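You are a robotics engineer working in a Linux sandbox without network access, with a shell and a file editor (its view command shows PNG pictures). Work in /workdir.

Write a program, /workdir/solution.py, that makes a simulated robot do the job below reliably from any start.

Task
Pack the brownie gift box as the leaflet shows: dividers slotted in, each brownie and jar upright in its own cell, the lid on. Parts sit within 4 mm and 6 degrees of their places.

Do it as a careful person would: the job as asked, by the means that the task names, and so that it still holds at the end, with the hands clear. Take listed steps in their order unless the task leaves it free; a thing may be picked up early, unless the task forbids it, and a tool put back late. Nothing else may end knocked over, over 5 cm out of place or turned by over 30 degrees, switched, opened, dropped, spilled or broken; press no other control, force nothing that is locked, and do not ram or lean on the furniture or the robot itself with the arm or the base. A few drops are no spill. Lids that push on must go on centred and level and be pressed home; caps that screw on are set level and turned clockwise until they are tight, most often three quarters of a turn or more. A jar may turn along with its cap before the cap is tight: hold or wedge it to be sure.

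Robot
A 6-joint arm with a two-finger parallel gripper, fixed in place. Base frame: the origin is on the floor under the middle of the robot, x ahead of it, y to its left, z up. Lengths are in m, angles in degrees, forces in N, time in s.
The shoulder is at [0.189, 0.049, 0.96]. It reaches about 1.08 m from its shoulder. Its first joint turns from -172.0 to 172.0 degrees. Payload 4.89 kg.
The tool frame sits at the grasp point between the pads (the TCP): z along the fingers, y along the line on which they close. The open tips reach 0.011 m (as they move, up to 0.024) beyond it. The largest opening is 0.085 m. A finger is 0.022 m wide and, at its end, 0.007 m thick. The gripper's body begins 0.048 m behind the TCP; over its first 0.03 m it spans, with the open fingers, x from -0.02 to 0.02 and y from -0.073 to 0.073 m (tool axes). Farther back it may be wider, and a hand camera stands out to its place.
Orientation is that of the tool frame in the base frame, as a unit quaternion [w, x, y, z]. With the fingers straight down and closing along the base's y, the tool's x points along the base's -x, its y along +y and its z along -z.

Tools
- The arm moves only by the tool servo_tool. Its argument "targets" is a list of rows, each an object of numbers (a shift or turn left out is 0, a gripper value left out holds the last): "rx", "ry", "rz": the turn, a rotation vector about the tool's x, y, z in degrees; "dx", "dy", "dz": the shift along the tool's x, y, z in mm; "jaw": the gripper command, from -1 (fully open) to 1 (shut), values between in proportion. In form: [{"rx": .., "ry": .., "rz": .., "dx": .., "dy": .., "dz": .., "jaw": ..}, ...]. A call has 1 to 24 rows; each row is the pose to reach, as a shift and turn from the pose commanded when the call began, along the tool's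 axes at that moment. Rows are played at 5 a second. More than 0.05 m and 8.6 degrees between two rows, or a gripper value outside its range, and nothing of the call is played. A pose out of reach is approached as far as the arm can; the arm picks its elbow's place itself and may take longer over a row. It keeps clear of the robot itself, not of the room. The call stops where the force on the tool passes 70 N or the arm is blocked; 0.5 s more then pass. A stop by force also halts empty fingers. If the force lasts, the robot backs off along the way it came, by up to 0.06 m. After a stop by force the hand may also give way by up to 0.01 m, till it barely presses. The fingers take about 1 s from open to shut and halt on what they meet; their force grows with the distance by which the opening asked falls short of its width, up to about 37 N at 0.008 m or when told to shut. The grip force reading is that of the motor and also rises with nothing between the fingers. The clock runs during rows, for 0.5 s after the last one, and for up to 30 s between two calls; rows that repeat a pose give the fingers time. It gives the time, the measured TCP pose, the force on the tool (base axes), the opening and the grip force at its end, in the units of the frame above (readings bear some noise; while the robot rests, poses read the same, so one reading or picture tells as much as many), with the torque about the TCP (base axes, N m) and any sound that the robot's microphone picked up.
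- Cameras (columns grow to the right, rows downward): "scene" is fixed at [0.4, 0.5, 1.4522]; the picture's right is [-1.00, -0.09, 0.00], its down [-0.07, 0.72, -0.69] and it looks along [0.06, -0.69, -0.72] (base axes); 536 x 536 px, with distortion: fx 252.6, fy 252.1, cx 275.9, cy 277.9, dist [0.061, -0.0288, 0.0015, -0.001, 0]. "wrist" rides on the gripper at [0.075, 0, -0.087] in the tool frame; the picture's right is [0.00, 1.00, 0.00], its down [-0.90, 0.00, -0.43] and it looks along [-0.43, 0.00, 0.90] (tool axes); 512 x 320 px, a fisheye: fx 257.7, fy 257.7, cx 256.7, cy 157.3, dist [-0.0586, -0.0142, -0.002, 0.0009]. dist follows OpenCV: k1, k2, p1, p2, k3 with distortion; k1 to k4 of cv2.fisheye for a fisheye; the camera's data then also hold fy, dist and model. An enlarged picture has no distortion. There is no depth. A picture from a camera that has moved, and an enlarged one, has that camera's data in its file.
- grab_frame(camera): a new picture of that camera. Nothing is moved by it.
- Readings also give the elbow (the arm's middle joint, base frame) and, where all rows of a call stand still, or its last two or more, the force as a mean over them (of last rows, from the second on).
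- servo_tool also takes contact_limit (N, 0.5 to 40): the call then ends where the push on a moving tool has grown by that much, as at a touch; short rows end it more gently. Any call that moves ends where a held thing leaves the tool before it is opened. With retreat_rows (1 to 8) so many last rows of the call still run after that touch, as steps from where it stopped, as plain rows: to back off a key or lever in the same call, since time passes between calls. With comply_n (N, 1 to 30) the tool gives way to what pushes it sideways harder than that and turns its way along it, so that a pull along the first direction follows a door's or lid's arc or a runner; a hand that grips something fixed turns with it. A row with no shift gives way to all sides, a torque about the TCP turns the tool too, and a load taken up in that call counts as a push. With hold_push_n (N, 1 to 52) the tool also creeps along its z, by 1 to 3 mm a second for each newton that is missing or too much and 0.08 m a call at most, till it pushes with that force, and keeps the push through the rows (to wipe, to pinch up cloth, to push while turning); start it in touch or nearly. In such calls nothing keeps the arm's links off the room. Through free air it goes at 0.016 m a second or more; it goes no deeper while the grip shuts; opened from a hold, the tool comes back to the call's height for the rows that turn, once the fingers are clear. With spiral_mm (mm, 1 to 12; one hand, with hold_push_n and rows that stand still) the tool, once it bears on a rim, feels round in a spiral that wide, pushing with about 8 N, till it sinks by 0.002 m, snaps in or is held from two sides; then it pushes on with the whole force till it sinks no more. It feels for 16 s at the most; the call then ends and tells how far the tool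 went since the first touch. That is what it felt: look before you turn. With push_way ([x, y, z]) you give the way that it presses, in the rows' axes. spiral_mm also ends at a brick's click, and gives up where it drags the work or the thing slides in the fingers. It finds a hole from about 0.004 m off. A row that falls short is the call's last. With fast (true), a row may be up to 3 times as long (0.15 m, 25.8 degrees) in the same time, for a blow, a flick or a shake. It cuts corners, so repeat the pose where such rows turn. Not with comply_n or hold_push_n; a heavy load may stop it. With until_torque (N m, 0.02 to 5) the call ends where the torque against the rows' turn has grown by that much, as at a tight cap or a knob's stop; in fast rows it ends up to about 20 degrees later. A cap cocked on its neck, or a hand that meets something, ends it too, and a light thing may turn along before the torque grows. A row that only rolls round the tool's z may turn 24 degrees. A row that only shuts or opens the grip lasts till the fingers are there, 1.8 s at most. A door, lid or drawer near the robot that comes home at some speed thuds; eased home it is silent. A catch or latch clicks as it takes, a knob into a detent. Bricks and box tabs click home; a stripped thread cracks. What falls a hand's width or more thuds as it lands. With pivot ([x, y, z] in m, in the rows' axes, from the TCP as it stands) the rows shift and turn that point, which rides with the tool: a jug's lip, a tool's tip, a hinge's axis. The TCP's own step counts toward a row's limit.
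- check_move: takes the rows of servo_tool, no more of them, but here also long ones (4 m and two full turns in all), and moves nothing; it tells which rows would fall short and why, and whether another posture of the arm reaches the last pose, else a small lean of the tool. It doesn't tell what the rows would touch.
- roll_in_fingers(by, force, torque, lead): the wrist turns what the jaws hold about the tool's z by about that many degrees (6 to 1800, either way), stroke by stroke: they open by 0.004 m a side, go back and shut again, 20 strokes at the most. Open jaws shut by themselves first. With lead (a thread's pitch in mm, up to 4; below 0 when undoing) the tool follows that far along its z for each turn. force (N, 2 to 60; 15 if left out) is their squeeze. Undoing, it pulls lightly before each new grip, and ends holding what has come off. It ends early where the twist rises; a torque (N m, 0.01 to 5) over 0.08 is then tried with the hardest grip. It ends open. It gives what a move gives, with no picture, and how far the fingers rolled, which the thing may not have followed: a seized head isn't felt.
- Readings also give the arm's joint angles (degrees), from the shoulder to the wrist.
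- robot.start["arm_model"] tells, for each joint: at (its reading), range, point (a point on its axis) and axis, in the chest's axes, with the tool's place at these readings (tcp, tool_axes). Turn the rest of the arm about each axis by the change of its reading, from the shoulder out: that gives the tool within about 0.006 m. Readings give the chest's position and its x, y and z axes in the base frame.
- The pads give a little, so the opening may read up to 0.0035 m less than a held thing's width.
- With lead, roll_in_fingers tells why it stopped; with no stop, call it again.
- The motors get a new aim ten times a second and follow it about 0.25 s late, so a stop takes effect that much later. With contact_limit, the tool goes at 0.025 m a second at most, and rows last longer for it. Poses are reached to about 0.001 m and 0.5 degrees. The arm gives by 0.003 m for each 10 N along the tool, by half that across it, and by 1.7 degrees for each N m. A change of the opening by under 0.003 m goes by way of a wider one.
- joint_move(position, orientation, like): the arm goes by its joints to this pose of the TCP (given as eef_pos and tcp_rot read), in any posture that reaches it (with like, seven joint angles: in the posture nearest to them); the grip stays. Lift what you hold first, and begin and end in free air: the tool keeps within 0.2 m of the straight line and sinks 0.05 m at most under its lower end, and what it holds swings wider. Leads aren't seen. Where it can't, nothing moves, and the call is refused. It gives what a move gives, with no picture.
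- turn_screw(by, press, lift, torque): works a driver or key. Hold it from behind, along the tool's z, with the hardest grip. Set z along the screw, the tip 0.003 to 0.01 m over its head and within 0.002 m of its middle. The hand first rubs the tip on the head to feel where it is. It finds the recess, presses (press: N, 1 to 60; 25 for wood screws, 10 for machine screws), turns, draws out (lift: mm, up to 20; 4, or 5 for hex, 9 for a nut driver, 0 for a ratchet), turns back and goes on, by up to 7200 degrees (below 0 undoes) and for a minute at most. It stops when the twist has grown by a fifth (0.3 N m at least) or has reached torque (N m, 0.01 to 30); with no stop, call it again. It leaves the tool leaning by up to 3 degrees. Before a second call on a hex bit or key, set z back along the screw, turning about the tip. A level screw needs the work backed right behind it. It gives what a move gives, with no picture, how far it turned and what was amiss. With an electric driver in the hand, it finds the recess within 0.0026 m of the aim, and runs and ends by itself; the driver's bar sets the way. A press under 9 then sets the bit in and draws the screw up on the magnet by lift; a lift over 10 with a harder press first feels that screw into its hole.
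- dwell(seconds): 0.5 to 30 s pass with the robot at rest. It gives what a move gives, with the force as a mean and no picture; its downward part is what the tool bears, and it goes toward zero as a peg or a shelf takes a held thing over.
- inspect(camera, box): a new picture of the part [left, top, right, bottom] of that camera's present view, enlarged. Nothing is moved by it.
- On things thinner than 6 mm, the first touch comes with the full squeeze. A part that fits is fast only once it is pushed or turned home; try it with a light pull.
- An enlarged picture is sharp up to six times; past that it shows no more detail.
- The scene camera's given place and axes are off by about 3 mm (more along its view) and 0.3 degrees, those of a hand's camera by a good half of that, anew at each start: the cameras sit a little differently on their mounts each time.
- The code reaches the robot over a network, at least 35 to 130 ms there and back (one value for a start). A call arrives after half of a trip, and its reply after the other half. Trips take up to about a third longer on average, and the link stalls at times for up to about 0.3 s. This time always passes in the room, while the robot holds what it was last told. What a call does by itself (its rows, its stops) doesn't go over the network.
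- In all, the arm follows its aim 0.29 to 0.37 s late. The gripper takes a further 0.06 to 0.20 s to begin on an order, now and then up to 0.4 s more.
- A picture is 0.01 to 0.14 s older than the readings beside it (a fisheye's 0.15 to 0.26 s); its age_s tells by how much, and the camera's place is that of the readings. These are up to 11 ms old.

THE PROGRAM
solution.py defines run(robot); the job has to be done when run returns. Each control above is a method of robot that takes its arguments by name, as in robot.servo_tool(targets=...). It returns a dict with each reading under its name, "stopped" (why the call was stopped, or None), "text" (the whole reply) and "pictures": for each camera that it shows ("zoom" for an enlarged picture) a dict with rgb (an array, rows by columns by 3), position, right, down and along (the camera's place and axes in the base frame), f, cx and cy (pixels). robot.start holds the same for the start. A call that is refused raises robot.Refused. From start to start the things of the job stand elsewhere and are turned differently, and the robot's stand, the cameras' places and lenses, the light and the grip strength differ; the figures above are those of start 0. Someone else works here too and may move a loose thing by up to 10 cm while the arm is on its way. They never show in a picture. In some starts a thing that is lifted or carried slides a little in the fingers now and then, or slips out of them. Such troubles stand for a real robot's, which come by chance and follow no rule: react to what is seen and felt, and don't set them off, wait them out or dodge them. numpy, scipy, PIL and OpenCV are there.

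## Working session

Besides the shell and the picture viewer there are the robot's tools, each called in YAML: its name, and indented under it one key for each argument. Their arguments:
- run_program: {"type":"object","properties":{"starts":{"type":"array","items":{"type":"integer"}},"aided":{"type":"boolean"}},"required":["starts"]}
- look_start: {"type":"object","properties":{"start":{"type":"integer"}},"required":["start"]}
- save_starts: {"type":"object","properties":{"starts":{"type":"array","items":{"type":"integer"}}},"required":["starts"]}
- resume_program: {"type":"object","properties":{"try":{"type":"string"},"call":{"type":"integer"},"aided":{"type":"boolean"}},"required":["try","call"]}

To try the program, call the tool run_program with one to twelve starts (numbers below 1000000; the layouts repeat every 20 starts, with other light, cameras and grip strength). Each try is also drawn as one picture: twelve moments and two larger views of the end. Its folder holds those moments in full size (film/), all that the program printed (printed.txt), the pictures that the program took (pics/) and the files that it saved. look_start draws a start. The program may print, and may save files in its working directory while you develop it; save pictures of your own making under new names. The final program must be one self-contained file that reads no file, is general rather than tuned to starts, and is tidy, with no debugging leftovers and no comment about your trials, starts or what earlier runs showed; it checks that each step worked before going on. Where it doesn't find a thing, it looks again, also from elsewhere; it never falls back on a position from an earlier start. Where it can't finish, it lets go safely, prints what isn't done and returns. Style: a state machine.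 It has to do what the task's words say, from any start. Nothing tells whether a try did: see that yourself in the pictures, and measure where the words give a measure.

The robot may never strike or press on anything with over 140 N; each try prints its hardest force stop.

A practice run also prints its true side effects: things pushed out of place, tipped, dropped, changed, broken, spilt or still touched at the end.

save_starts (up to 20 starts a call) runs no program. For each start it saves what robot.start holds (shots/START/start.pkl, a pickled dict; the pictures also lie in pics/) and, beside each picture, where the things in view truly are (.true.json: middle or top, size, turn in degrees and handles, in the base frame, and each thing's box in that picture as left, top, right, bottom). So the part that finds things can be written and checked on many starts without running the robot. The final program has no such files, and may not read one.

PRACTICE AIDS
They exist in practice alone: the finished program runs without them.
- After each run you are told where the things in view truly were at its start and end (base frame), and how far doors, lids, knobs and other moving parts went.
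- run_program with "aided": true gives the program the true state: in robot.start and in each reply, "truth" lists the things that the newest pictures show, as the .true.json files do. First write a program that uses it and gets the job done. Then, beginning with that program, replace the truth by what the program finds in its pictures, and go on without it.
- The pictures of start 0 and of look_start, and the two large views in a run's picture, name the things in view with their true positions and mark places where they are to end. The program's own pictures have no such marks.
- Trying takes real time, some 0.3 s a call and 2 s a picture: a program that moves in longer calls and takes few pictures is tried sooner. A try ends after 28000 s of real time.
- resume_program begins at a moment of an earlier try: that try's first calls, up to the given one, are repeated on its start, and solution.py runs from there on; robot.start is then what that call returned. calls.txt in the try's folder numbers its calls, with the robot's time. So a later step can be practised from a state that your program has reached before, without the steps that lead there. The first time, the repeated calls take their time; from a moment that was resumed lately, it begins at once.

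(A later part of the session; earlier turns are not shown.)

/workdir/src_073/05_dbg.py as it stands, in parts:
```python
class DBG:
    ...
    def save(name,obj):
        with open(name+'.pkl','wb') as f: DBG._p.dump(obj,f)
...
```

View /workdir/v/s183.png

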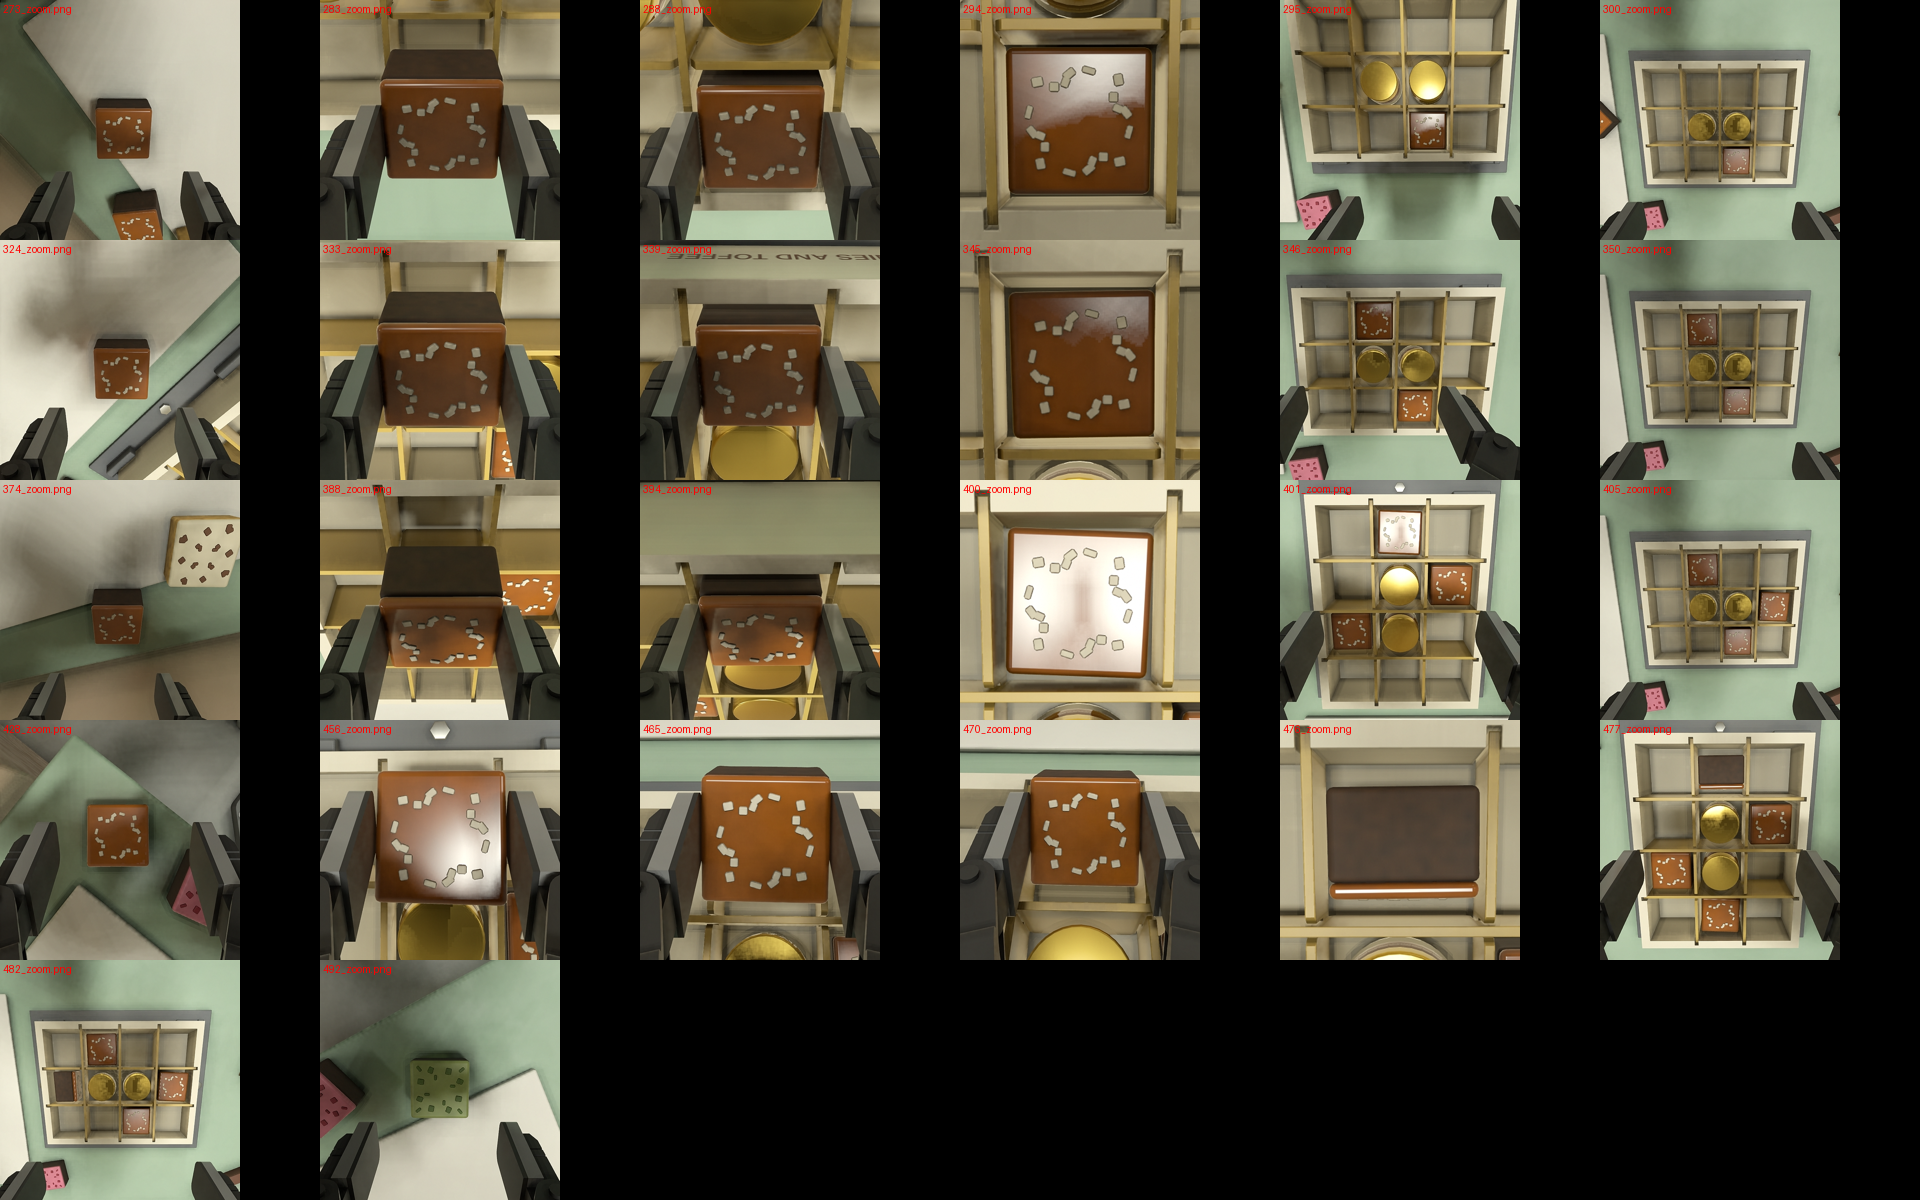

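View /workdir/v/end074.png

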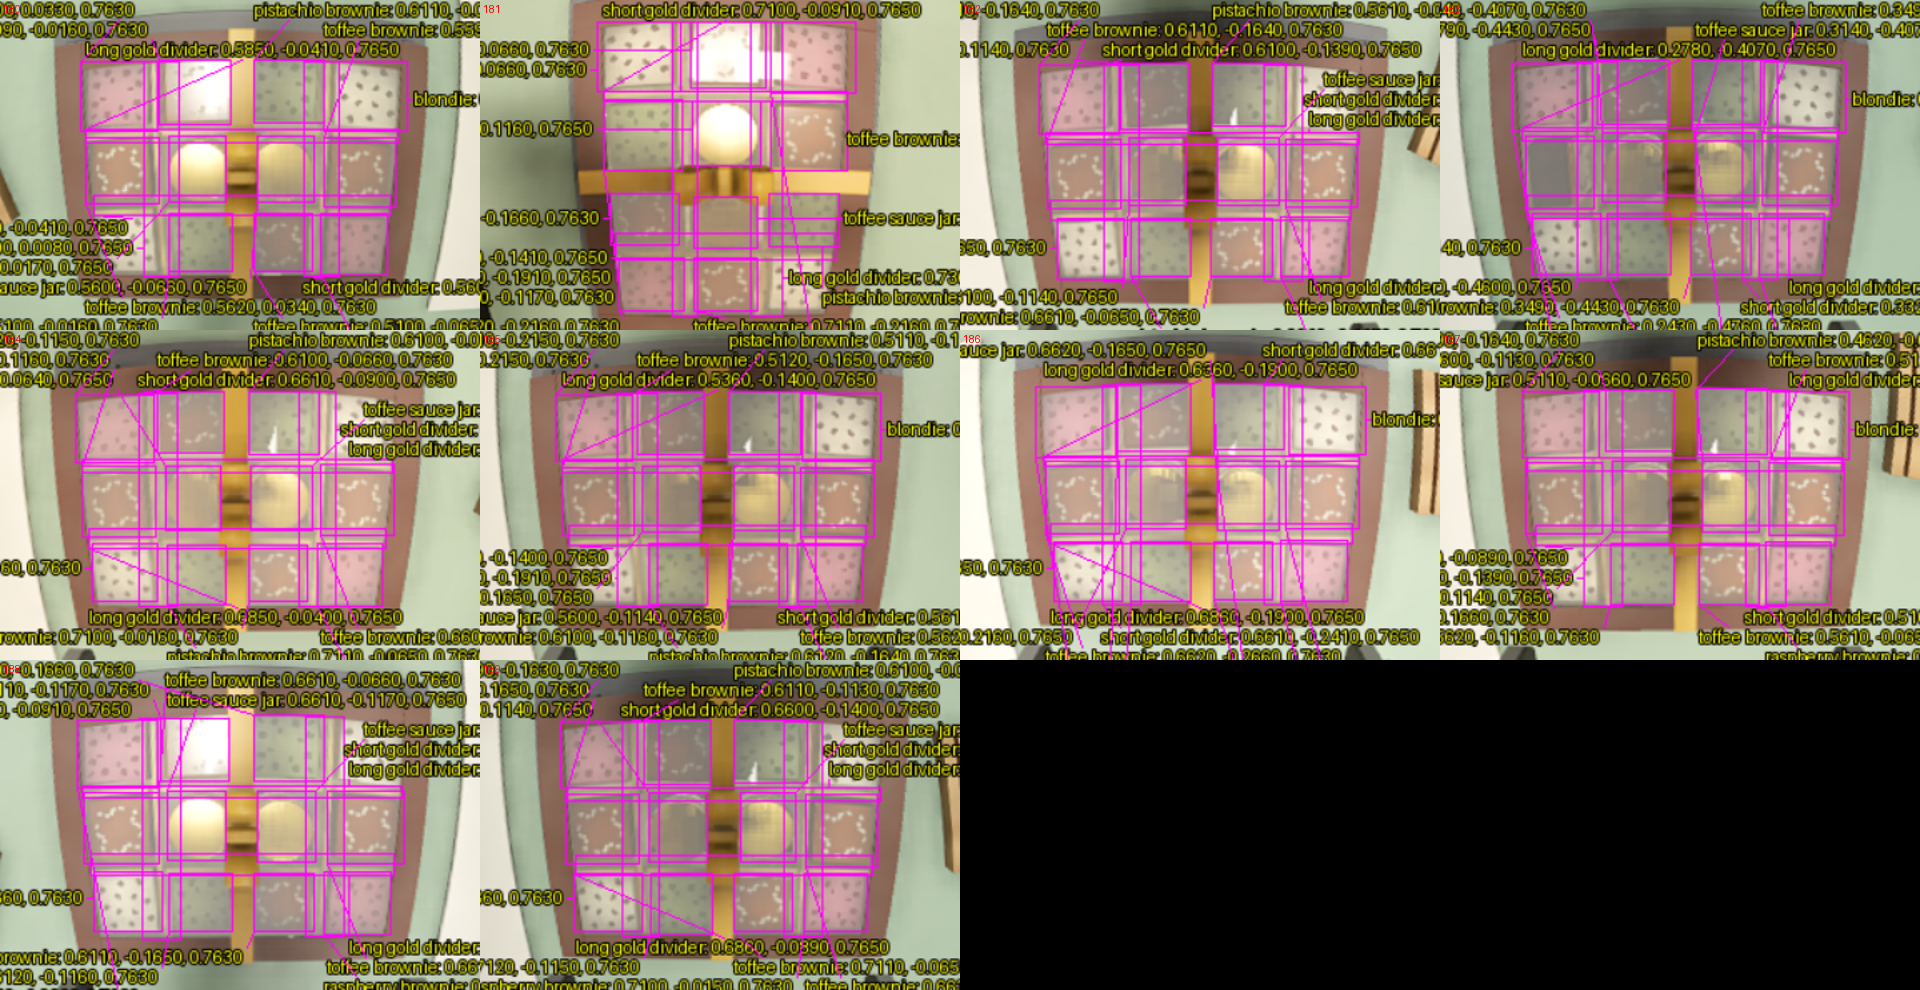

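```bash
cd /workdir && sed -n 283,302p src/80_job.py; awk '/^class Sweet/,/^class Toppled/' src/60_parts.py; awk '/^def sweet_kind/,/^def [a-z_]*\(.*\):$/{print}' src/65_find.py | head -5; grep -n "def sweet_kind" -A32 src/*.py | cut -d- -f3- ; ls *.py *.sh | tr '\n' ' '; cat src/05_dbg.py | head -70
```

```text
        view = self.arm.look(part.bounds(12 * MM))
        fit = Fit([view], part.outline, part.pose, (1.5, 1.5, 1.5, 2, 2, 2), (2, 1.2, 0.8), self.cell_walls())
        DBG.log('      confirm', round(fit.support(), 2), DBG.P(inv(part.pose) @ fit.pose))  # DBG
        if fit.support() < 0.55:
            raise Setback("the part has turned in the fingers")
        return self.release

    def release(self):
        self.arm.grip(self.hold.width + RELEASE_GAP)
        self.load, self.last_seen = None, self.step.pose
        self.move(shift(z=40 * MM) @ self.arm.aim, rest=0)
        return self.check

    def check(self):
        """Looks into the box, from several sides if need be; the step is done if the part sits right."""
        now = swing_twist(self.arm.aim @ FINGERS_DOWN)[1]
        yaws = sorted(heading(self.box) + np.arange(-90, 181, 90), key=lambda yaw: abs(wrap(yaw - now)))
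        if not any(self.see_seated(yaws[attempt:], slant) for attempt, slant in enumerate((0, 10, 20))):
            raise Setback("the part is not in its place")
        error = inv(self.step.pose) @ self.part.pose
class Sweet(Part):
    """A brownie or a jar."""

    turns, press, slack = (0, 90, 180, 270), 0, 2.5 * MM

    def __init__(self, kind, place):
        self.round = kind == "jar"
        self.width, self.height = (39 * MM, 34 * MM) if self.round else (41 * MM, 30 * MM)
        self.half, self.outline = np.full(2, self.width / 2), self.shape(self.round)
        super().__init__(kind, place)

    @staticmethod
    @functools.cache
    def shape(round_, glare=False):
        if round_:
            outline = Outline().ring(19 * MM, 0, "top", UP, 0.8 * MM).ring(19 * MM, -8.7 * MM, "seam", -UP)
            outline.ring(19.65 * MM, -15.8 * MM, "side", sign=1).ring(19.65 * MM, -27 * MM, "side", sign=-1)
            return outline.ring(19.65 * MM, -34 * MM, "side", -UP, 4 * MM)
        half = (20.1 * MM, 20.1 * MM)
        outline = Outline().slab(half, -1.1 * MM, -5.2 * MM, 1.5 * MM, ("top", "", "seam"))
        if glare:
            outline.rectangle((18.6 * MM, 18.6 * MM), 0, 8, 1, "glare")
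        return outline.slab(half, -5.2 * MM, -30 * MM, 1.5 * MM, ("", "side", "side"))

    def resting(self, spot, attitude):
        """The pose in which the sweet rests on this spot: upright, on a side or upside down."""
        tall = self.width if abs(attitude[2, 2]) < 0.5 else self.height
        return shift(*spot + tall / 2 * UP) @ attitude @ shift(z=self.height / 2)

    def holds(self):
        yaws, twists = (range(0, 360, 15), (0,)) if self.round else (self.turns, (0, 12, -12, 24, -24))
        return [Hold(abs(tilt) / 10 + abs(twist) / 5 + abs(roll) / 3 + 1.5 * (margin < 14), yaw, tilt, twist, roll,
                     self.width + round(margin + 0.6 * abs(twist) + 0.3 * abs(roll)) * MM, self.width, 12 * MM, 0)
                for yaw, tilt, twist, roll, margin in itertools.product(
                    yaws, range(-50, 51, 10), twists, (0, 8, -8, 16, -16), (14, 9))]

    def squeeze(self, hold):
        return hold.width - 4 * MM

    def shown_by(self, fit, views, white):
        return (fit.support("top", "seam") > 0.5
                and sweet_kind(views, fit.pose, self.round, white, ()) in (None, self.kind))

    def fit_standing(self, views, blocks):
        middle = shift(z=-self.height / 2)
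        upright = shift(*self.pose[:3, 3]) @ turn(z=heading(self.pose))
        starts = [self.pose] + [upright @ shift(z=z * MM) for z in (0, 4, -4)]
        starts += [upright @ middle @ turn(*8 * out) @ inv(middle) for out, _ in SIDES]
        return best_fit(views, self.outline, starts, (6, 6, 6, 8, 8, 5), (6, 4, 2.5, 1.2), blocks)

    def fit_held(self, view):
        starts = self.slid(view, self.pose, np.outer((0, -4, -8), UP), (0, 10, -10, 20, -20))
        rough = best_fit([view], self.outline, starts, (6, 6, 6, 8, 8, 5), (6, 4, 2.5, 1.2, 0.8)).pose
        across = unit(np.cross(view.tool[:3, 1], rough[:3, 3] - view.eye))
        starts = self.slid(view, rough, np.outer((0, 3, -3), across), (0, 5, -5, 12, -12))
        return best_fit([view], self.outline, starts, (6, 6, 6, 8, 8, 5), (2.5, 1.5, 1, 0.8))

    def fit_seated(self, view, blocks):
        starts = [self.pose @ shift(x * MM, y * MM) for x in (0, 2, -2) for y in (0, 2, -2)]
        starts += [] if self.round else [self.pose @ turn(z=yaw) for yaw in (6, -6)]
        outline, spin = self.shape(self.round, glare=self.kind == "toffee"), 0.01 if self.round else 4
        return best_fit([view], outline, starts, (2, 2, 0.01, 0.01, 0.01, spin), (2, 1.2, 0.8), blocks)


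class Toppled(Sweet):
def sweet_kind(views, place, round_, white, blocks):
src/65_find.py:186:def sweet_kind(views, place, round_, white, blocks):
    """Names a sweet by the view in which glare bleaches it least."""
    top = apply(place, corners([0.012, 0.012, 0]))
    names = [top_kind(view, place, round_, white) for view in views if view.sees(top, blocks).all()]
    return max(names, key=lambda name: name[0], default=(0, None))[1]


def find_sweets(views, chart, white, blocks, known=()):
    """The sweets other than the known parts that stand about upright, with their tops near the chart."""
    shapes, found = [shape for view in views for shape in sweet_shapes(view, chart, blocks)], []

    def taken(place):
        middle = apply(place, -15 * MM * UP)
        return any(block.distance(middle) < 8 * MM for block in blocks) or any(
            part.blocks[0].distance(middle) < (18 if isinstance(part, Divider) else 12) * MM
            for part in (*known, *found))

    for score, place, round_ in sorted(shapes, key=lambda shape: -shape[0]):
        if taken(place) or score < 0.8 and sweet_kind(views, place, round_, white, blocks) is None:
            continue
        fit = Sweet("jar" if round_ else "brownie", place).fit_standing(views, blocks)
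        kind = sweet_kind(views, fit.pose, round_, white, blocks)
        DBG.log('      shape', round(score, 2), kind, np.round(fit.pose[:3, 3], 3), round(fit.support("top", "seam"), 2), round(fit.support("side"), 2))  # DBG
        needed = max(0.5, 1.35 - score if kind in ("toffee", "jar") else 0)
        if kind and fit.support("top", "seam") > needed and not taken(fit.pose):
            found.append(Sweet(kind, fit.pose))
            found[-1].fit, found[-1].score = fit, score  # DBG
    return found


def find_strays(views, chart, white, blocks):
    """Places on the chart where something brown or golden shows that the blocks do not account for."""
    warm, count = 0, 0
build.sh dev.py ed.py ends.py final.sh final_054.py final_059.py final_064.py final_072.py final_073.py holds.py lg.sh lib0.py lid.sh lodge.sh main_155.py main_corner.py main_div.py main_drop.py main_lid.py main_lodge.py main_probe.py main_stage.py main_survey.py main_sw.py main_tilt.py main_tilt2.py main_tw.py main_wall.py mk.sh mont.py rep.sh solution.py st.sh t1.py t_155.py t_bl.py t_bl2.py t_box.py t_c.py t_c2.py t_c3.py t_c4.py t_c5.py t_c6.py t_c7.py t_cal.py t_col.py t_conf.py t_conf2.py t_core.py t_corner.py t_d.py t_e.py t_f.py t_fa.py t_fb.py t_fit.py t_g.py t_go.py t_h.py t_i.py t_i2.py t_i3.py t_j.py t_j0.py t_j2.py t_k.py t_k2.py t_k3.py t_l.py t_l2.py t_lg.py t_lg2.py t_lid.py t_lid2.py t_m.py t_mast.py t_mc.py t_mc2.py t_mc3.py t_mem.py t_pl.py t_pull.py t_pull2.py t_pull3.py t_r.py t_s.py t_s2.py t_sc.py t_sc2.py t_shape.py t_st.py t_sy.py t_tp.py t_walls.py t_z.py truth.py class DBG:
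    import pickle as _p
    n=0; ncall=0; tag=''; quiet=False
    @staticmethod
    def call(arm,batch,options):
        r=arm.reply; e=inv(batch[-1])@arm.tool
        sol=arm.kinematics.solve(arm.tool)
        dj=np.abs(sol[0]-r['joint angles']).max() if sol else -1
        DBG.log(f"    t{r['time']} n{len(batch)} {np.round(arm.tool[:3,3]*1000,1)} err{np.round((arm.tool[:3,3]-batch[-1][:3,3])*1000,1)} F{r.get('mean force',r['contact_force'])} T{r['ft_torque']} w{r['grip_width']*1000:.1f} g{r['finger_force']}",options or '',f'DJ{dj:.1f} {r["joint angles"]} {np.round(sol[0],1) if sol else 0}' if dj>2 or dj<0 else '',r['stopped'] or '',{k:v for k,v in r.items() if k not in DBG.known} or '')
    known=('mean force','stopped','text','time','eef_pos','tcp_rot','contact_force','ft_torque','grip_width','finger_force','joint angles','elbow',"joints allow a turn about the tool's z of",'chest position','chest axes','truth','pictures')
    @staticmethod
    def view(arm,view,picture):
        DBG.n+=1
        d={k:v for k,v in picture.items() if k!='rgb'}
        with open('views.pkl','ab') as f: DBG._p.dump(dict(n=DBG.n,pic=d,correction=arm.correction,opening=arm.opening,tag=DBG.tag,time=arm.reply['time'],key=int(view.rgb.astype(int).sum()),truth=arm.reply.get('truth')),f)
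        view.n=DBG.n
        DBG.log(f"    view {DBG.n} {DBG.tag}")
    class Count:
        def __init__(s,r): s.r=r; s.start=r.start; s.Refused=r.Refused
        def __getattr__(s,n):
            f=getattr(s.r,n)
            def g(**k):
                out=f(**k)
                if n!='check_move' or DBG.count_checks: DBG.ncall+=1
                return out
            return g
    count_checks=True
    @staticmethod
    def snap(p,name):
        import copy
        d={k:v for k,v in p.__dict__.items() if k not in('robot','arm','room','views','fallback','overview') and not callable(v)}
        strip=lambda q:(type(q).__name__,q.kind,q.pose) if isinstance(q,Part) else [strip(x) for x in q] if isinstance(q,list) else q
        def flat(q):
            if isinstance(q,Part): return ('PART',type(q).__name__,q.kind,q.pose)
            if isinstance(q,Block): return ('BLOCK',q.frame,q.half)
            if isinstance(q,Hold): return ('HOLD',*q)
            if isinstance(q,list): return [flat(x) for x in q]
            if isinstance(q,dict): return {k:flat(x) for k,x in q.items()}
            return q
        a=p.arm
        with open('states.pkl','ab') as f: DBG._p.dump(flat(dict(call=DBG.ncall,state=name,p=d,room=dict(parts=p.room.parts,fixtures=p.room.fixtures,hub=p.room.hub),arm=dict(correction=a.correction,offsets=a.offsets,aim=a.aim,jaw=a.jaw,landings=a.landings))),f)
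    @staticmethod
    def restore(robot,run,call,state=None):
        import glob,re,types
        def back(q):
            if isinstance(q,tuple) and q and isinstance(q[0],str):
                if q[0]=='PART': return globals()[q[1]](q[2],q[3])
                if q[0]=='BLOCK': return Block(q[1],q[2])
                if q[0]=='HOLD': return Hold(*q[1:])
            if isinstance(q,list): return [back(x) for x in q]
            if isinstance(q,dict): return {k:back(x) for k,x in q.items()}
            return q
        with open(f'/workdir/runs/{run}/states.pkl','rb') as f:
            while True:
                s=DBG._p.load(f)
                if s['call']==call and state in(None,s['state']): break
        s=back(s); n=int(re.search(r'start(\d+)',run).group(1))
        st=DBG._p.load(open(f'/workdir/runs/{run}/start.pkl','rb'))
        p=Packer(types.SimpleNamespace(start=st,Refused=KeyError)); DBG.ncall=call
        if robot: p.robot=p.arm.robot=DBG.Count(robot); p.arm.reply=robot.start
        p.__dict__.update(s['p']); p.room.__dict__.update(s['room']); p.arm.__dict__.update(s['arm']); p.fallback=p.recover
        p.room.parts=[p.part if p.part is not None and type(q) is type(p.part) and np.allclose(q.pose,p.part.pose) else q for q in p.room.parts]
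        DBG.save('start',st); DBG.save('box',(p.box,p.arm.correction))
        return p,getattr(p,s['state'])
    @staticmethod
    def save(name,obj):
        with open(name+'.pkl','wb') as f: DBG._p.dump(obj,f)
    @staticmethod
    def log(*a):
        with open('log.txt','a') as f: print(*a,file=f)
```

```bash
cd /workdir && cat src/40_fit.py; grep -v check_move runs/074_start183/calls.txt | awk '$1>385 && $1<440'; cat runs/074_start183/pics/470_zoom.json; python3 - <<'E'
from PIL import Image, ImageDraw
sel=[428,456,465,470,476,339]
sh=Image.new('RGB',(600*3,600*2))
for i,n in enumerate(sel):
    im=Image.open(f'runs/074_start183/pics/{n}_zoom.png').convert('RGB'); im.thumbnail((600,600)); ImageDraw.Draw(im).text((3,3),str(n),fill=(255,0,0)); sh.paste(im,((i%3)*600,(i//3)*600))
sh.save('v/s183b.png')
E
```

```text
# ---------------------------------------------------------------- fitting edges

class Outline:
    """Sample points on the edges of a model, in the model's frame."""

    def __init__(self):
        self.points, self.along, self.out, self.faces, self.backs = (np.zeros((0, 3)) for _ in range(5))
        self.sign, self.radius, self.tag = np.zeros(0), np.zeros(0), np.zeros(0, "U12")

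    def line(self, a, b, count, out, sign=0, tag="", face=(0, 0, 0), back=(0, 0, 0), radius=0.0):
        """Adds an edge. With sign 1 the picture darkens toward `out`, with -1 it brightens.
        It counts only while `face` is turned to the camera and `back` away from it.
        A rounded edge is seen `radius` outside of the line from a to b."""
        a, b = np.asarray(a, float), np.asarray(b, float)
        self.points = np.vstack([self.points, a + (np.arange(count)[:, None] + 0.5) / count * (b - a)])
        for name, value in dict(along=unit(b - a), out=out, faces=face, backs=back).items():
            setattr(self, name, np.vstack([getattr(self, name), np.tile(value, (count, 1))]))
        for name, value in dict(sign=sign, radius=radius, tag=tag).items():
            setattr(self, name, np.append(getattr(self, name), [value] * count))
        return self

    def rectangle(self, half, z, count, sign=0, tag=""):
        for out, along in SIDES:
            middle, end = out * (*half, 0) + (0, 0, z), along * (np.array([*half, 0]) - 1.5 * MM)
            self.line(middle - end, middle + end, count, out, sign, tag)
        return self

    def silhouette(self, a, b, count, normals, radius, tag):
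        """Adds the edge between two faces, for the views in which it bounds the solid."""
        for face, back in (normals, normals[::-1]):
            self.line(a, b, count, face + back, tag == "seam" and back[2] < 0, tag, face, back, radius)

    def slab(self, half, top, foot, radius, tags):
        """Adds a box with rounded edges; `tags` name its upper, upright and lower edges."""
        core = np.array([*half, 0]) - radius * np.array([1, 1, 0])
        high, low = (top - radius) * UP, (foot + radius) * UP
        for out, along in SIDES:
            middle, end = out * core, along * (core - MM)
            for tag, level, normal in ((tags[0], high, UP), (tags[2], low, -UP)):
                if tag:
                    self.silhouette(middle + level - end, middle + level + end, 8, (out, normal), radius, tag)
            if tags[1]:
                side = np.cross(UP, out)
                corner = (out + side) * core
                self.silhouette(corner + high, corner + low, 4, (out, side), radius, tags[1])
        return self

    def ring(self, reach, z, tag, normal=None, radius=0.0, sign=0):
        """Adds a circle about z: a border drawn on a round side, or its edge with an end face."""
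        for angle in range(0, 360, 15):
            out, along = turn(z=angle)[:3, :2].T
            if normal is None:
                spot = out * reach + UP * z
                self.line(spot - along * MM, spot + along * MM, 1, UP, sign, tag, out)
            else:
                spot = out * (reach - radius) + UP * z - normal * radius
                self.silhouette(spot - along * MM, spot + along * MM, 1, (out, normal), radius, tag)
        return self

    def turned_to(self, eye):
        """Which points count from this place of the camera."""
        ray = unit(eye - self.points)
        return (((self.faces * ray).sum(-1) > 0.08) | ~self.faces.any(1)) & ((self.backs * ray).sum(-1) <= 0.08)

    def trace(self, view, frames):
        """For one pose or a stack of them: the points' pixels, the outward normals there, pixels
        to the metre, and which points count."""
        local = inv(view.camera) @ frames
        rot, at = np.swapaxes(local[..., :3, :3], -1, -2), local[..., None, :3, 3]
        points = self.points @ rot + at
        pixels = view.project_local(points)
        normal = unit(view.project_local(points + MM * self.along @ rot) - pixels)[..., ::-1] * [1, -1]
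        outward = ((view.project_local(points + MM * self.out @ rot) - pixels) * normal).sum(-1, keepdims=True)
        eye = -at @ local[..., :3, :3]
        return pixels, np.where(outward < 0, -normal, normal), view.focal[0] / points[..., 2], self.turned_to(eye)

    def scan(self, view, frames, width):
        """A quick score for each of many poses: how well the outline lies on edges, give or take `width`."""
        pixels, normal, scale, counted = self.trace(view, np.array(frames))
        soft = cv2.GaussianBlur(view.colour, (0, 0), 0.5 * width * np.median(scale))
        inner, outer = (lookup(soft, pixels + ((self.radius + step) * scale)[..., None] * normal)
                        for step in (-width, width))
        contrast = np.sqrt(np.square(inner - outer).mean(-1)) / ((inner + outer).mean(-1) / 2 + 20)
        counted &= view.inside(pixels) & (lookup(view.free_mask(), pixels) > 0)
        return (counted * (np.tanh(contrast / 0.2) * (self.sign * (inner - outer).mean(-1) >= 0) - 0.5)).sum(1)


class Matches:
    """Where the edges of an outline at a given pose are found in one view."""

    def __init__(self, view, outline, frame, reach, blocks):
        pixels, normal, scale, counted = outline.trace(view, frame)
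        surface = apply(frame, outline.points + outline.radius[:, None] * unit(outline.out))
        index = np.flatnonzero(counted)[view.sees(surface[counted], blocks)]
        self.view, self.outline, self.seen = view, outline, index
        pixels, normal, scale = pixels[index], normal[index], scale[index]
        contrast = offset = np.zeros(len(index))
        if len(index):
            contrast, offset = self.search(pixels + (outline.radius[index] * scale)[:, None] * normal, normal,
                                           np.maximum(reach * scale, 2.0), outline.sign[index])
        found = contrast > 0
        self.index, self.points, self.contrast = index[found], outline.points[index[found]], contrast[found]
        self.normal, self.scale = normal[found], scale[found]
        self.pixels = (pixels + offset[:, None] * normal)[found]

    def search(self, pixels, normal, reach, sign):
        """The strongest near edge across each point: its contrast (0 for none) and its offset."""
        step = max(0.5, reach.mean() / 10)
        steps = step * np.arange(-np.ceil(reach.max() / step) - 3, np.ceil(reach.max() / step) + 4)
        lines, tangent = pixels[:, None] + steps[:, None] * normal[:, None], normal[:, ::-1] * [1, -1]
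        profile = sum(self.view.sample(lines + k * tangent[:, None]) for k in (-1.5, 0, 1.5)) / 3
        before, after = profile[:, :-4] + profile[:, 1:-3], profile[:, 3:-1] + profile[:, 4:]
        steps = steps[2:-2]
        strength = np.sqrt(((before - after) ** 2).mean(-1)) * (sign[:, None] * (before - after).mean(-1) >= 0)
        contrast = strength / ((before + after).mean(-1) / 2 + 40)
        crest = (strength[:, 1:-1] >= strength[:, :-2]) & (strength[:, 1:-1] > strength[:, 2:])
        nearness = np.abs(steps[1:-1]) / reach[:, None]
        merit = np.sqrt(contrast[:, 1:-1]) * crest * (nearness <= 1) * (1 - 0.5 * nearness ** 2)
        rows, best = np.arange(len(pixels)), merit.argmax(1) + 1
        left, mid, right = (strength[rows, best + k] for k in (-1, 0, 1))
        fine = 0.5 * (left - right) / np.minimum(left - 2 * mid + right, -1e-6)
        return contrast[rows, best] * (merit.max(1) > 0) * (mid > 8), steps[best] + step * np.clip(fine, -1, 1)

    def misses(self, frame, correction=None):
        """Signed distances, in metres, from the model's edges to the found ones."""
        camera = self.view.camera if correction is None else self.view.given @ correction
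        pixels = self.view.project_local(apply(inv(camera) @ frame, self.points))
        return ((self.pixels - pixels) * self.normal).sum(1) / self.scale


def nudge(change):
    return shift(*change[:3] * MM) @ turn(*change[3:6])


class Fit:
    """The pose at which an outline best matches some views.

    `spread` is how far the pose may be from `start`: x, y, z in mm and turns in degrees.
    `reaches` are the search widths of the successive rounds, in mm. With `calibrate`, the
    hand camera's place on its mount is solved for as well.
    """

    def __init__(self, views, outline, start, spread, reaches, blocks=(), calibrate=False):
        spread = np.array([*spread, *([2, 2, 2, 0.3, 0.3, 0.3] if calibrate else [])], float)
        state = np.zeros(len(spread))

        def misses(trial):
            correction = nudge(trial[6:] * spread[6:]) if calibrate else None
            frame = start @ nudge(trial[:6] * spread[:6])
            return np.concatenate([m.misses(frame, correction) for m in self.matches]) / MM

        self.pose = start
        for reach in reaches:
            self.matches = [Matches(view, outline, self.pose, reach * MM, blocks) for view in views]
            for _ in range(4):
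                miss = misses(state)
                slope = np.array([misses(state + 1e-3 * e) - miss for e in np.eye(len(state))]).T * 1e3
                width = 0.3 * reach
                weight = 1 / (1 + (miss / width) ** 2) ** 2 / width ** 2
                normal = slope.T * weight @ slope + np.eye(len(state))
                state -= np.linalg.solve(normal, slope.T * weight @ miss + state)
            self.pose = start @ nudge(state[:6] * spread[:6])
            if calibrate:
                self.correction = nudge(state[6:] * spread[6:])
                views = [view.corrected(self.correction) for view in views]

    def tally(self, *tags):
        """Of the visible edge points (with these tags): how many lie on a clear edge, and their number."""
        hits = seen = 0
        for match in self.matches:
            wanted = np.isin(match.outline.tag, tags) | (not tags)
            near = np.abs(match.misses(self.pose)) < np.maximum(0.4 * MM, 0.9 / match.scale)
            hits += np.tanh(match.contrast[near & wanted[match.index]] / 0.1).sum()
            seen += wanted[match.seen].sum()
        return hits, seen

    def support(self, *tags):
        hits, seen = self.tally(*tags)
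        return float(hits / max(seen, 4))

    def evidence(self):
        hits, seen = self.tally()
        return hits - 0.4 * seen


def best_fit(views, outline, starts, *settings, **options):
    return max((Fit(views, outline, start, *settings, **options) for start in starts), key=Fit.evidence)

392 381.5 s servo_tool
393 381.6 s inspect
415 384.9 s servo_tool
416 386.9 s servo_tool
417 388.6 s servo_tool
418 390.4 s servo_tool
420 393.5 s servo_tool
421 393.6 s inspect
422 396.1 s servo_tool
423 398.3 s servo_tool
424 401.0 s servo_tool
425 402.7 s servo_tool
426 404.8 s servo_tool
428 406.1 s servo_tool
429 406.1 s inspect
430 408.3 s servo_tool
431 410.6 s servo_tool
432 413.2 s servo_tool
433 414.5 s servo_tool
434 414.5 s inspect
435 416.0 s servo_tool
436 416.8 s servo_tool
439 419.8 s servo_tool
{"position": [0.2856, -0.4311, 0.9127], "right": [-0.7205, 0.6934, -0.0062], "down": [0.5351, 0.5502, -0.6411], "along": [-0.4412, -0.4653, -0.7674], "f": 720.4, "cx": 272.1, "cy": 82.2, "age_s": 0.171}
```

View /workdir/v/s183b.png

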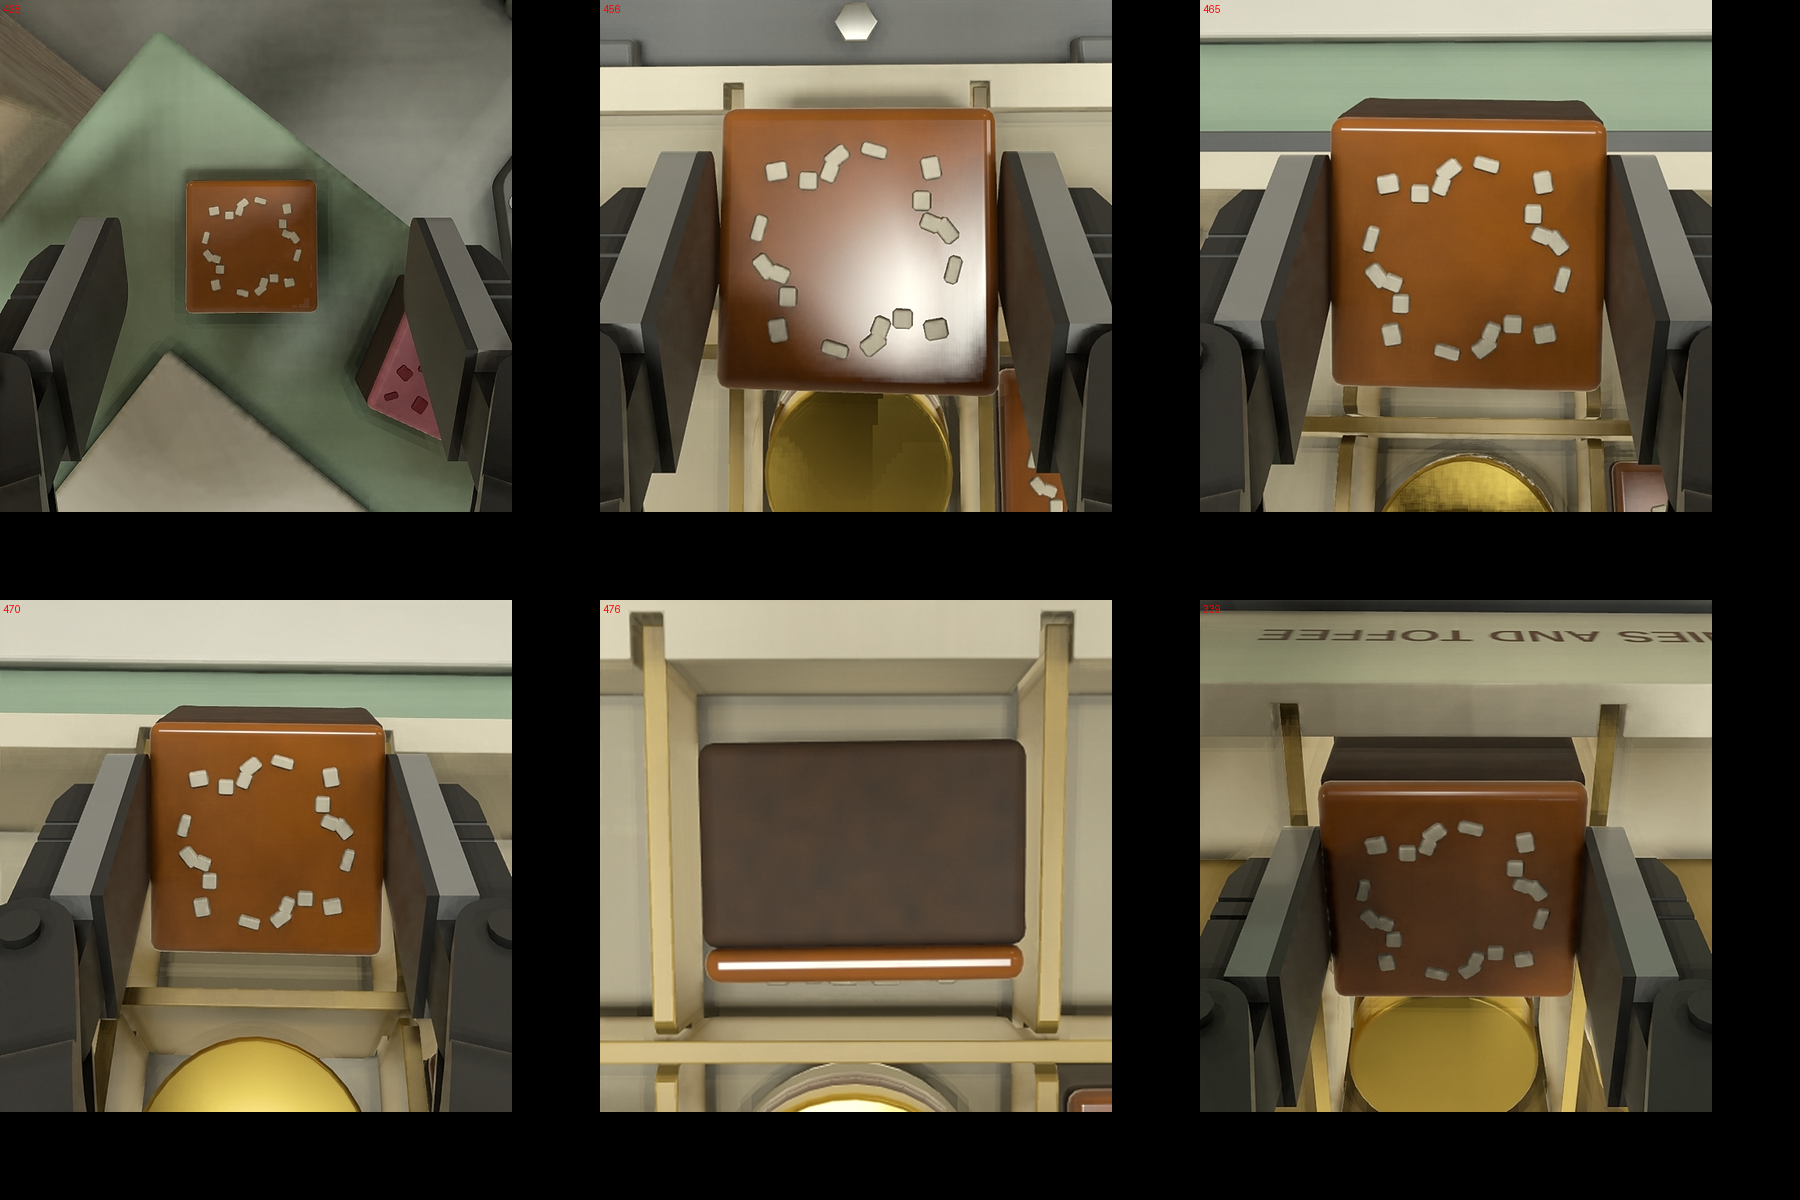

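```bash
cd /workdir && grep -n "def top_kind" -B32 -A36 src/65_find.py | cut -d- -f2- ; awk '/^class View/,/^class Chart/' src/30_view.py | head -110; grep -n "def look" -A28 src/20_arm.py; cat final.sh
```

```text
        bands = [rectangle_scores(tints(image)[..., 0], valid, chart, Lid.half - Lid.border / 2, Lid.border, 0.25, yaws)
                 for image, valid in (view.flatten(chart, blocks) for view in views)]
        found += peaks((np.max(band, 0) for band in zip(*bands)), chart, yaws, 0.1, 1)
    score, place = max(found, key=lambda peak: peak[0])
    fit = Lid("lid", place).fit_anyhow(views, blocks)
    DBG.log('      lid', round(score, 2), round(fit.support("top"), 2), DBG.P(fit.pose))  # DBG
    return [Lid("lid", fit.pose)] if score > 0.45 and fit.support("top") > 0.5 else []


def sweet_shapes(view, chart, blocks):
    """Places on the chart's plane that are bordered like a brownie or a jar: (score, pose, round)."""
    chart = chart.seen_in(view)
    if chart is None:
        return []
    image, valid = view.flatten(chart, blocks)
    slope_x, slope_y = np.gradient(cv2.GaussianBlur(image, (0, 0), 0.8), axis=(0, 1))
    yaws, half, radius = np.arange(0, 90, 7.5), 20.1 * MM, 19 * MM
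    squares, arcs = [], np.zeros((4, *valid.shape))
    for yaw in yaws:
        c, s = np.cos(np.radians(yaw)), np.sin(np.radians(yaw))
        first, second = (np.sqrt(np.square(slope_x * p + slope_y * q) @ np.ones(3)) for p, q in ((c, s), (-s, c)))
        square = 1
        for side in range(4):
            edge, angle = np.tanh(np.maximum((first - second) * (-1) ** side, 0) / 0.08) * valid, yaw + 90 * side
            square = square * (0.03 + along_lines(edge, [((half, -0.017), (half, 0.017), 1)], angle, chart))
            arcs[side] += along_lines(edge, [((radius, -MM), (radius, MM), 1 / len(yaws))], angle, chart)
        squares.append(square)
    stacks = {False: np.array(squares), True: (arcs + 0.03).prod(0, keepdims=True)}
    return [(score, place, round_) for round_, scores in stacks.items()
            for score, place in peaks(np.abs(scores) ** 0.25, chart, yaws, 0.012, 25) if score > 0.55]


160:def top_kind(view, place, round_, white):
    """Names a sweet by its top in one view, as (saturation, kind or None).
    Glare bleaches a glossy top but for its border, so the hue is taken from the richest colours."""
    chart = Chart(place, (-0.01975, 0.02), (-0.01975, 0.02), MM / 2)
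    colours, local = (cv2.resize(grid, (40, 40), interpolation=cv2.INTER_AREA)
                      for grid in (logs(view.sample(view.project(chart.points))), chart.local))
    reach = np.linalg.norm(local, 2 if round_ else np.inf, axis=-1) + round_ * MM
    tint, inner, whole = tints(colours) - white, reach < 16 * MM, reach < 20 * MM
    saturation = np.hypot(*np.median(tint[inner], 0))
    rich = colours[whole][np.argsort(np.linalg.norm(tint[whole], axis=1))[-60:]]
    richest = np.median(tints(rich), 0) - white
    hue, kinds = np.degrees(np.arctan2(richest[1], richest[0])), ["jar"]
    if not round_:
        relief = (colours - median_filter(colours, (9, 9, 1)))[inner]
        sector = (np.arctan2(local[..., 1], local[..., 0])[inner] // (np.pi / 4)).astype(int) % 8
        sprinkled = (np.bincount(sector, np.abs(relief).max(1) > 0.08) > 3).sum() >= 7
        if not sprinkled or np.median(colours[inner].max(1)) < np.median(rich.max(1)) - 0.44:
            return saturation, None  # a side or the bottom, with at most a strip of topping
        darkest = np.percentile(relief[:, 1], 4)
        if darkest < -0.38 and saturation < 0.33 and -78 < hue < -25:
            return saturation, "blondie"
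        kinds = ["raspberry", "pistachio"] * int(darkest < -0.2) + ["toffee"] * int(darkest > -0.4)
    kinds = [kind for kind in kinds if HUES[kind][0] < hue < HUES[kind][1] and np.hypot(*richest) > 0.35]
    return saturation, next(iter(kinds), None)


def sweet_kind(views, place, round_, white, blocks):
    """Names a sweet by the view in which glare bleaches it least."""
    top = apply(place, corners([0.012, 0.012, 0]))
    names = [top_kind(view, place, round_, white) for view in views if view.sees(top, blocks).all()]
    return max(names, key=lambda name: name[0], default=(0, None))[1]


def find_sweets(views, chart, white, blocks, known=()):
    """The sweets other than the known parts that stand about upright, with their tops near the chart."""
    shapes, found = [shape for view in views for shape in sweet_shapes(view, chart, blocks)], []

class View:
    """One picture with its camera model."""

    def __init__(self, picture, correction=np.eye(4), opening=None):
        self.rgb = np.asarray(picture["rgb"])
        self.colour = self.rgb.astype(np.float32)
        axes = np.array([picture["right"], picture["down"], picture["along"]], float).T
        self.given = pose(Rotation.from_matrix(axes).as_matrix(), picture["position"])
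        self.camera = self.given @ correction
        self.tool = self.given @ inv(CAMERA_MOUNT)
        self.focal = np.array([picture["f"], picture.get("fy", picture["f"])], float)
        self.centre = np.array([picture["cx"], picture["cy"]], float)
        self.lens, self.dist = picture.get("model"), picture.get("dist")
        self.size = np.array(self.rgb.shape[1::-1])
        self.hand = [] if opening is None else [b.moved(self.tool) for b in hand_blocks(opening)]

    @property
    def eye(self):
        return self.camera[:3, 3]

    def corrected(self, correction):
        other = copy.copy(self)
        other.camera = self.given @ correction
        return other

    def project(self, points):
        return self.project_local(apply(inv(self.camera), points))

    def project_local(self, local):
        flat = local[..., :2] / np.maximum(local[..., 2:], 1e-4)
        r2 = (flat ** 2).sum(-1, keepdims=True)
        if self.lens == "fisheye":
            r = np.sqrt(r2) + 1e-9
            angle = np.arctan(r)
            bent = angle * np.polyval([*self.dist[::-1], 1], angle ** 2)
            flat = np.where(angle < 1.08, flat / r * bent, 9.0)
        elif self.lens:
            k1, k2, p1, p2, k3 = self.dist
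            x, y = flat[..., :1], flat[..., 1:]
            skew = np.concatenate([2 * p1 * x * y + p2 * (r2 + 2 * x * x),
                                   2 * p2 * x * y + p1 * (r2 + 2 * y * y)], -1)
            flat = np.where(r2 < 2.5, flat * np.polyval([k3, k2, k1, 1], r2) + skew, 9.0)
        return flat * self.focal + self.centre

    def inside(self, pixels, border=2):
        return ((pixels > border) & (pixels < self.size - 1 - border)).all(-1)

    def sees(self, points, blocks=(), margin=1 * MM):
        seen = self.inside(self.project(points))
        for block in self.hand:
            seen &= ~block.hides(self.eye, points, margin)
        for block in blocks:
            seen &= ~block.hides(self.eye, points)
        return seen

    def sample(self, pixels):
        """Colours at these pixels."""
        return lookup(self.colour, pixels, cv2.INTER_CUBIC)

    def free_mask(self, blocks=()):
        """The pixels that neither the hand nor these blocks cover."""
        mask = np.ones(self.rgb.shape[:2], np.uint8)
        for block in (*self.hand, *blocks):
            local = apply(inv(self.camera), Block(block.frame, block.half + MM).skin(0.01))
            local = local[local[:, 2] > 0.5 * np.linalg.norm(local, axis=1)]
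            if len(local) > 2:
                hull = cv2.convexHull(self.project_local(local).astype(np.int32))
                cv2.fillConvexPoly(mask, hull, 0)
        return mask

    def flatten(self, chart, blocks=(), covers=()):
        """Log colours on a chart's plane, and where they are valid: not behind `blocks`, not on `covers`."""
        pixels = self.project(chart.points)
        valid = (lookup(self.free_mask(covers), pixels) > 0) & self.inside(pixels)
        for block in blocks:
            valid[valid] = ~block.hides(self.eye, chart.points[valid])
        return logs(self.sample(pixels)), valid


class Chart:
#!/bin/bash
# builds the clean program into $1 (default solution.py)
out=${1:-solution.py}
cat src/00_head.txt src/10_geom.py src/[2-9]*.py | grep -v '# DBG$' > $out
python -m py_compile $out && grep -c DBG $out; awk 'length>120{n++} END{print n+0, "long lines of", NR}' $out
```

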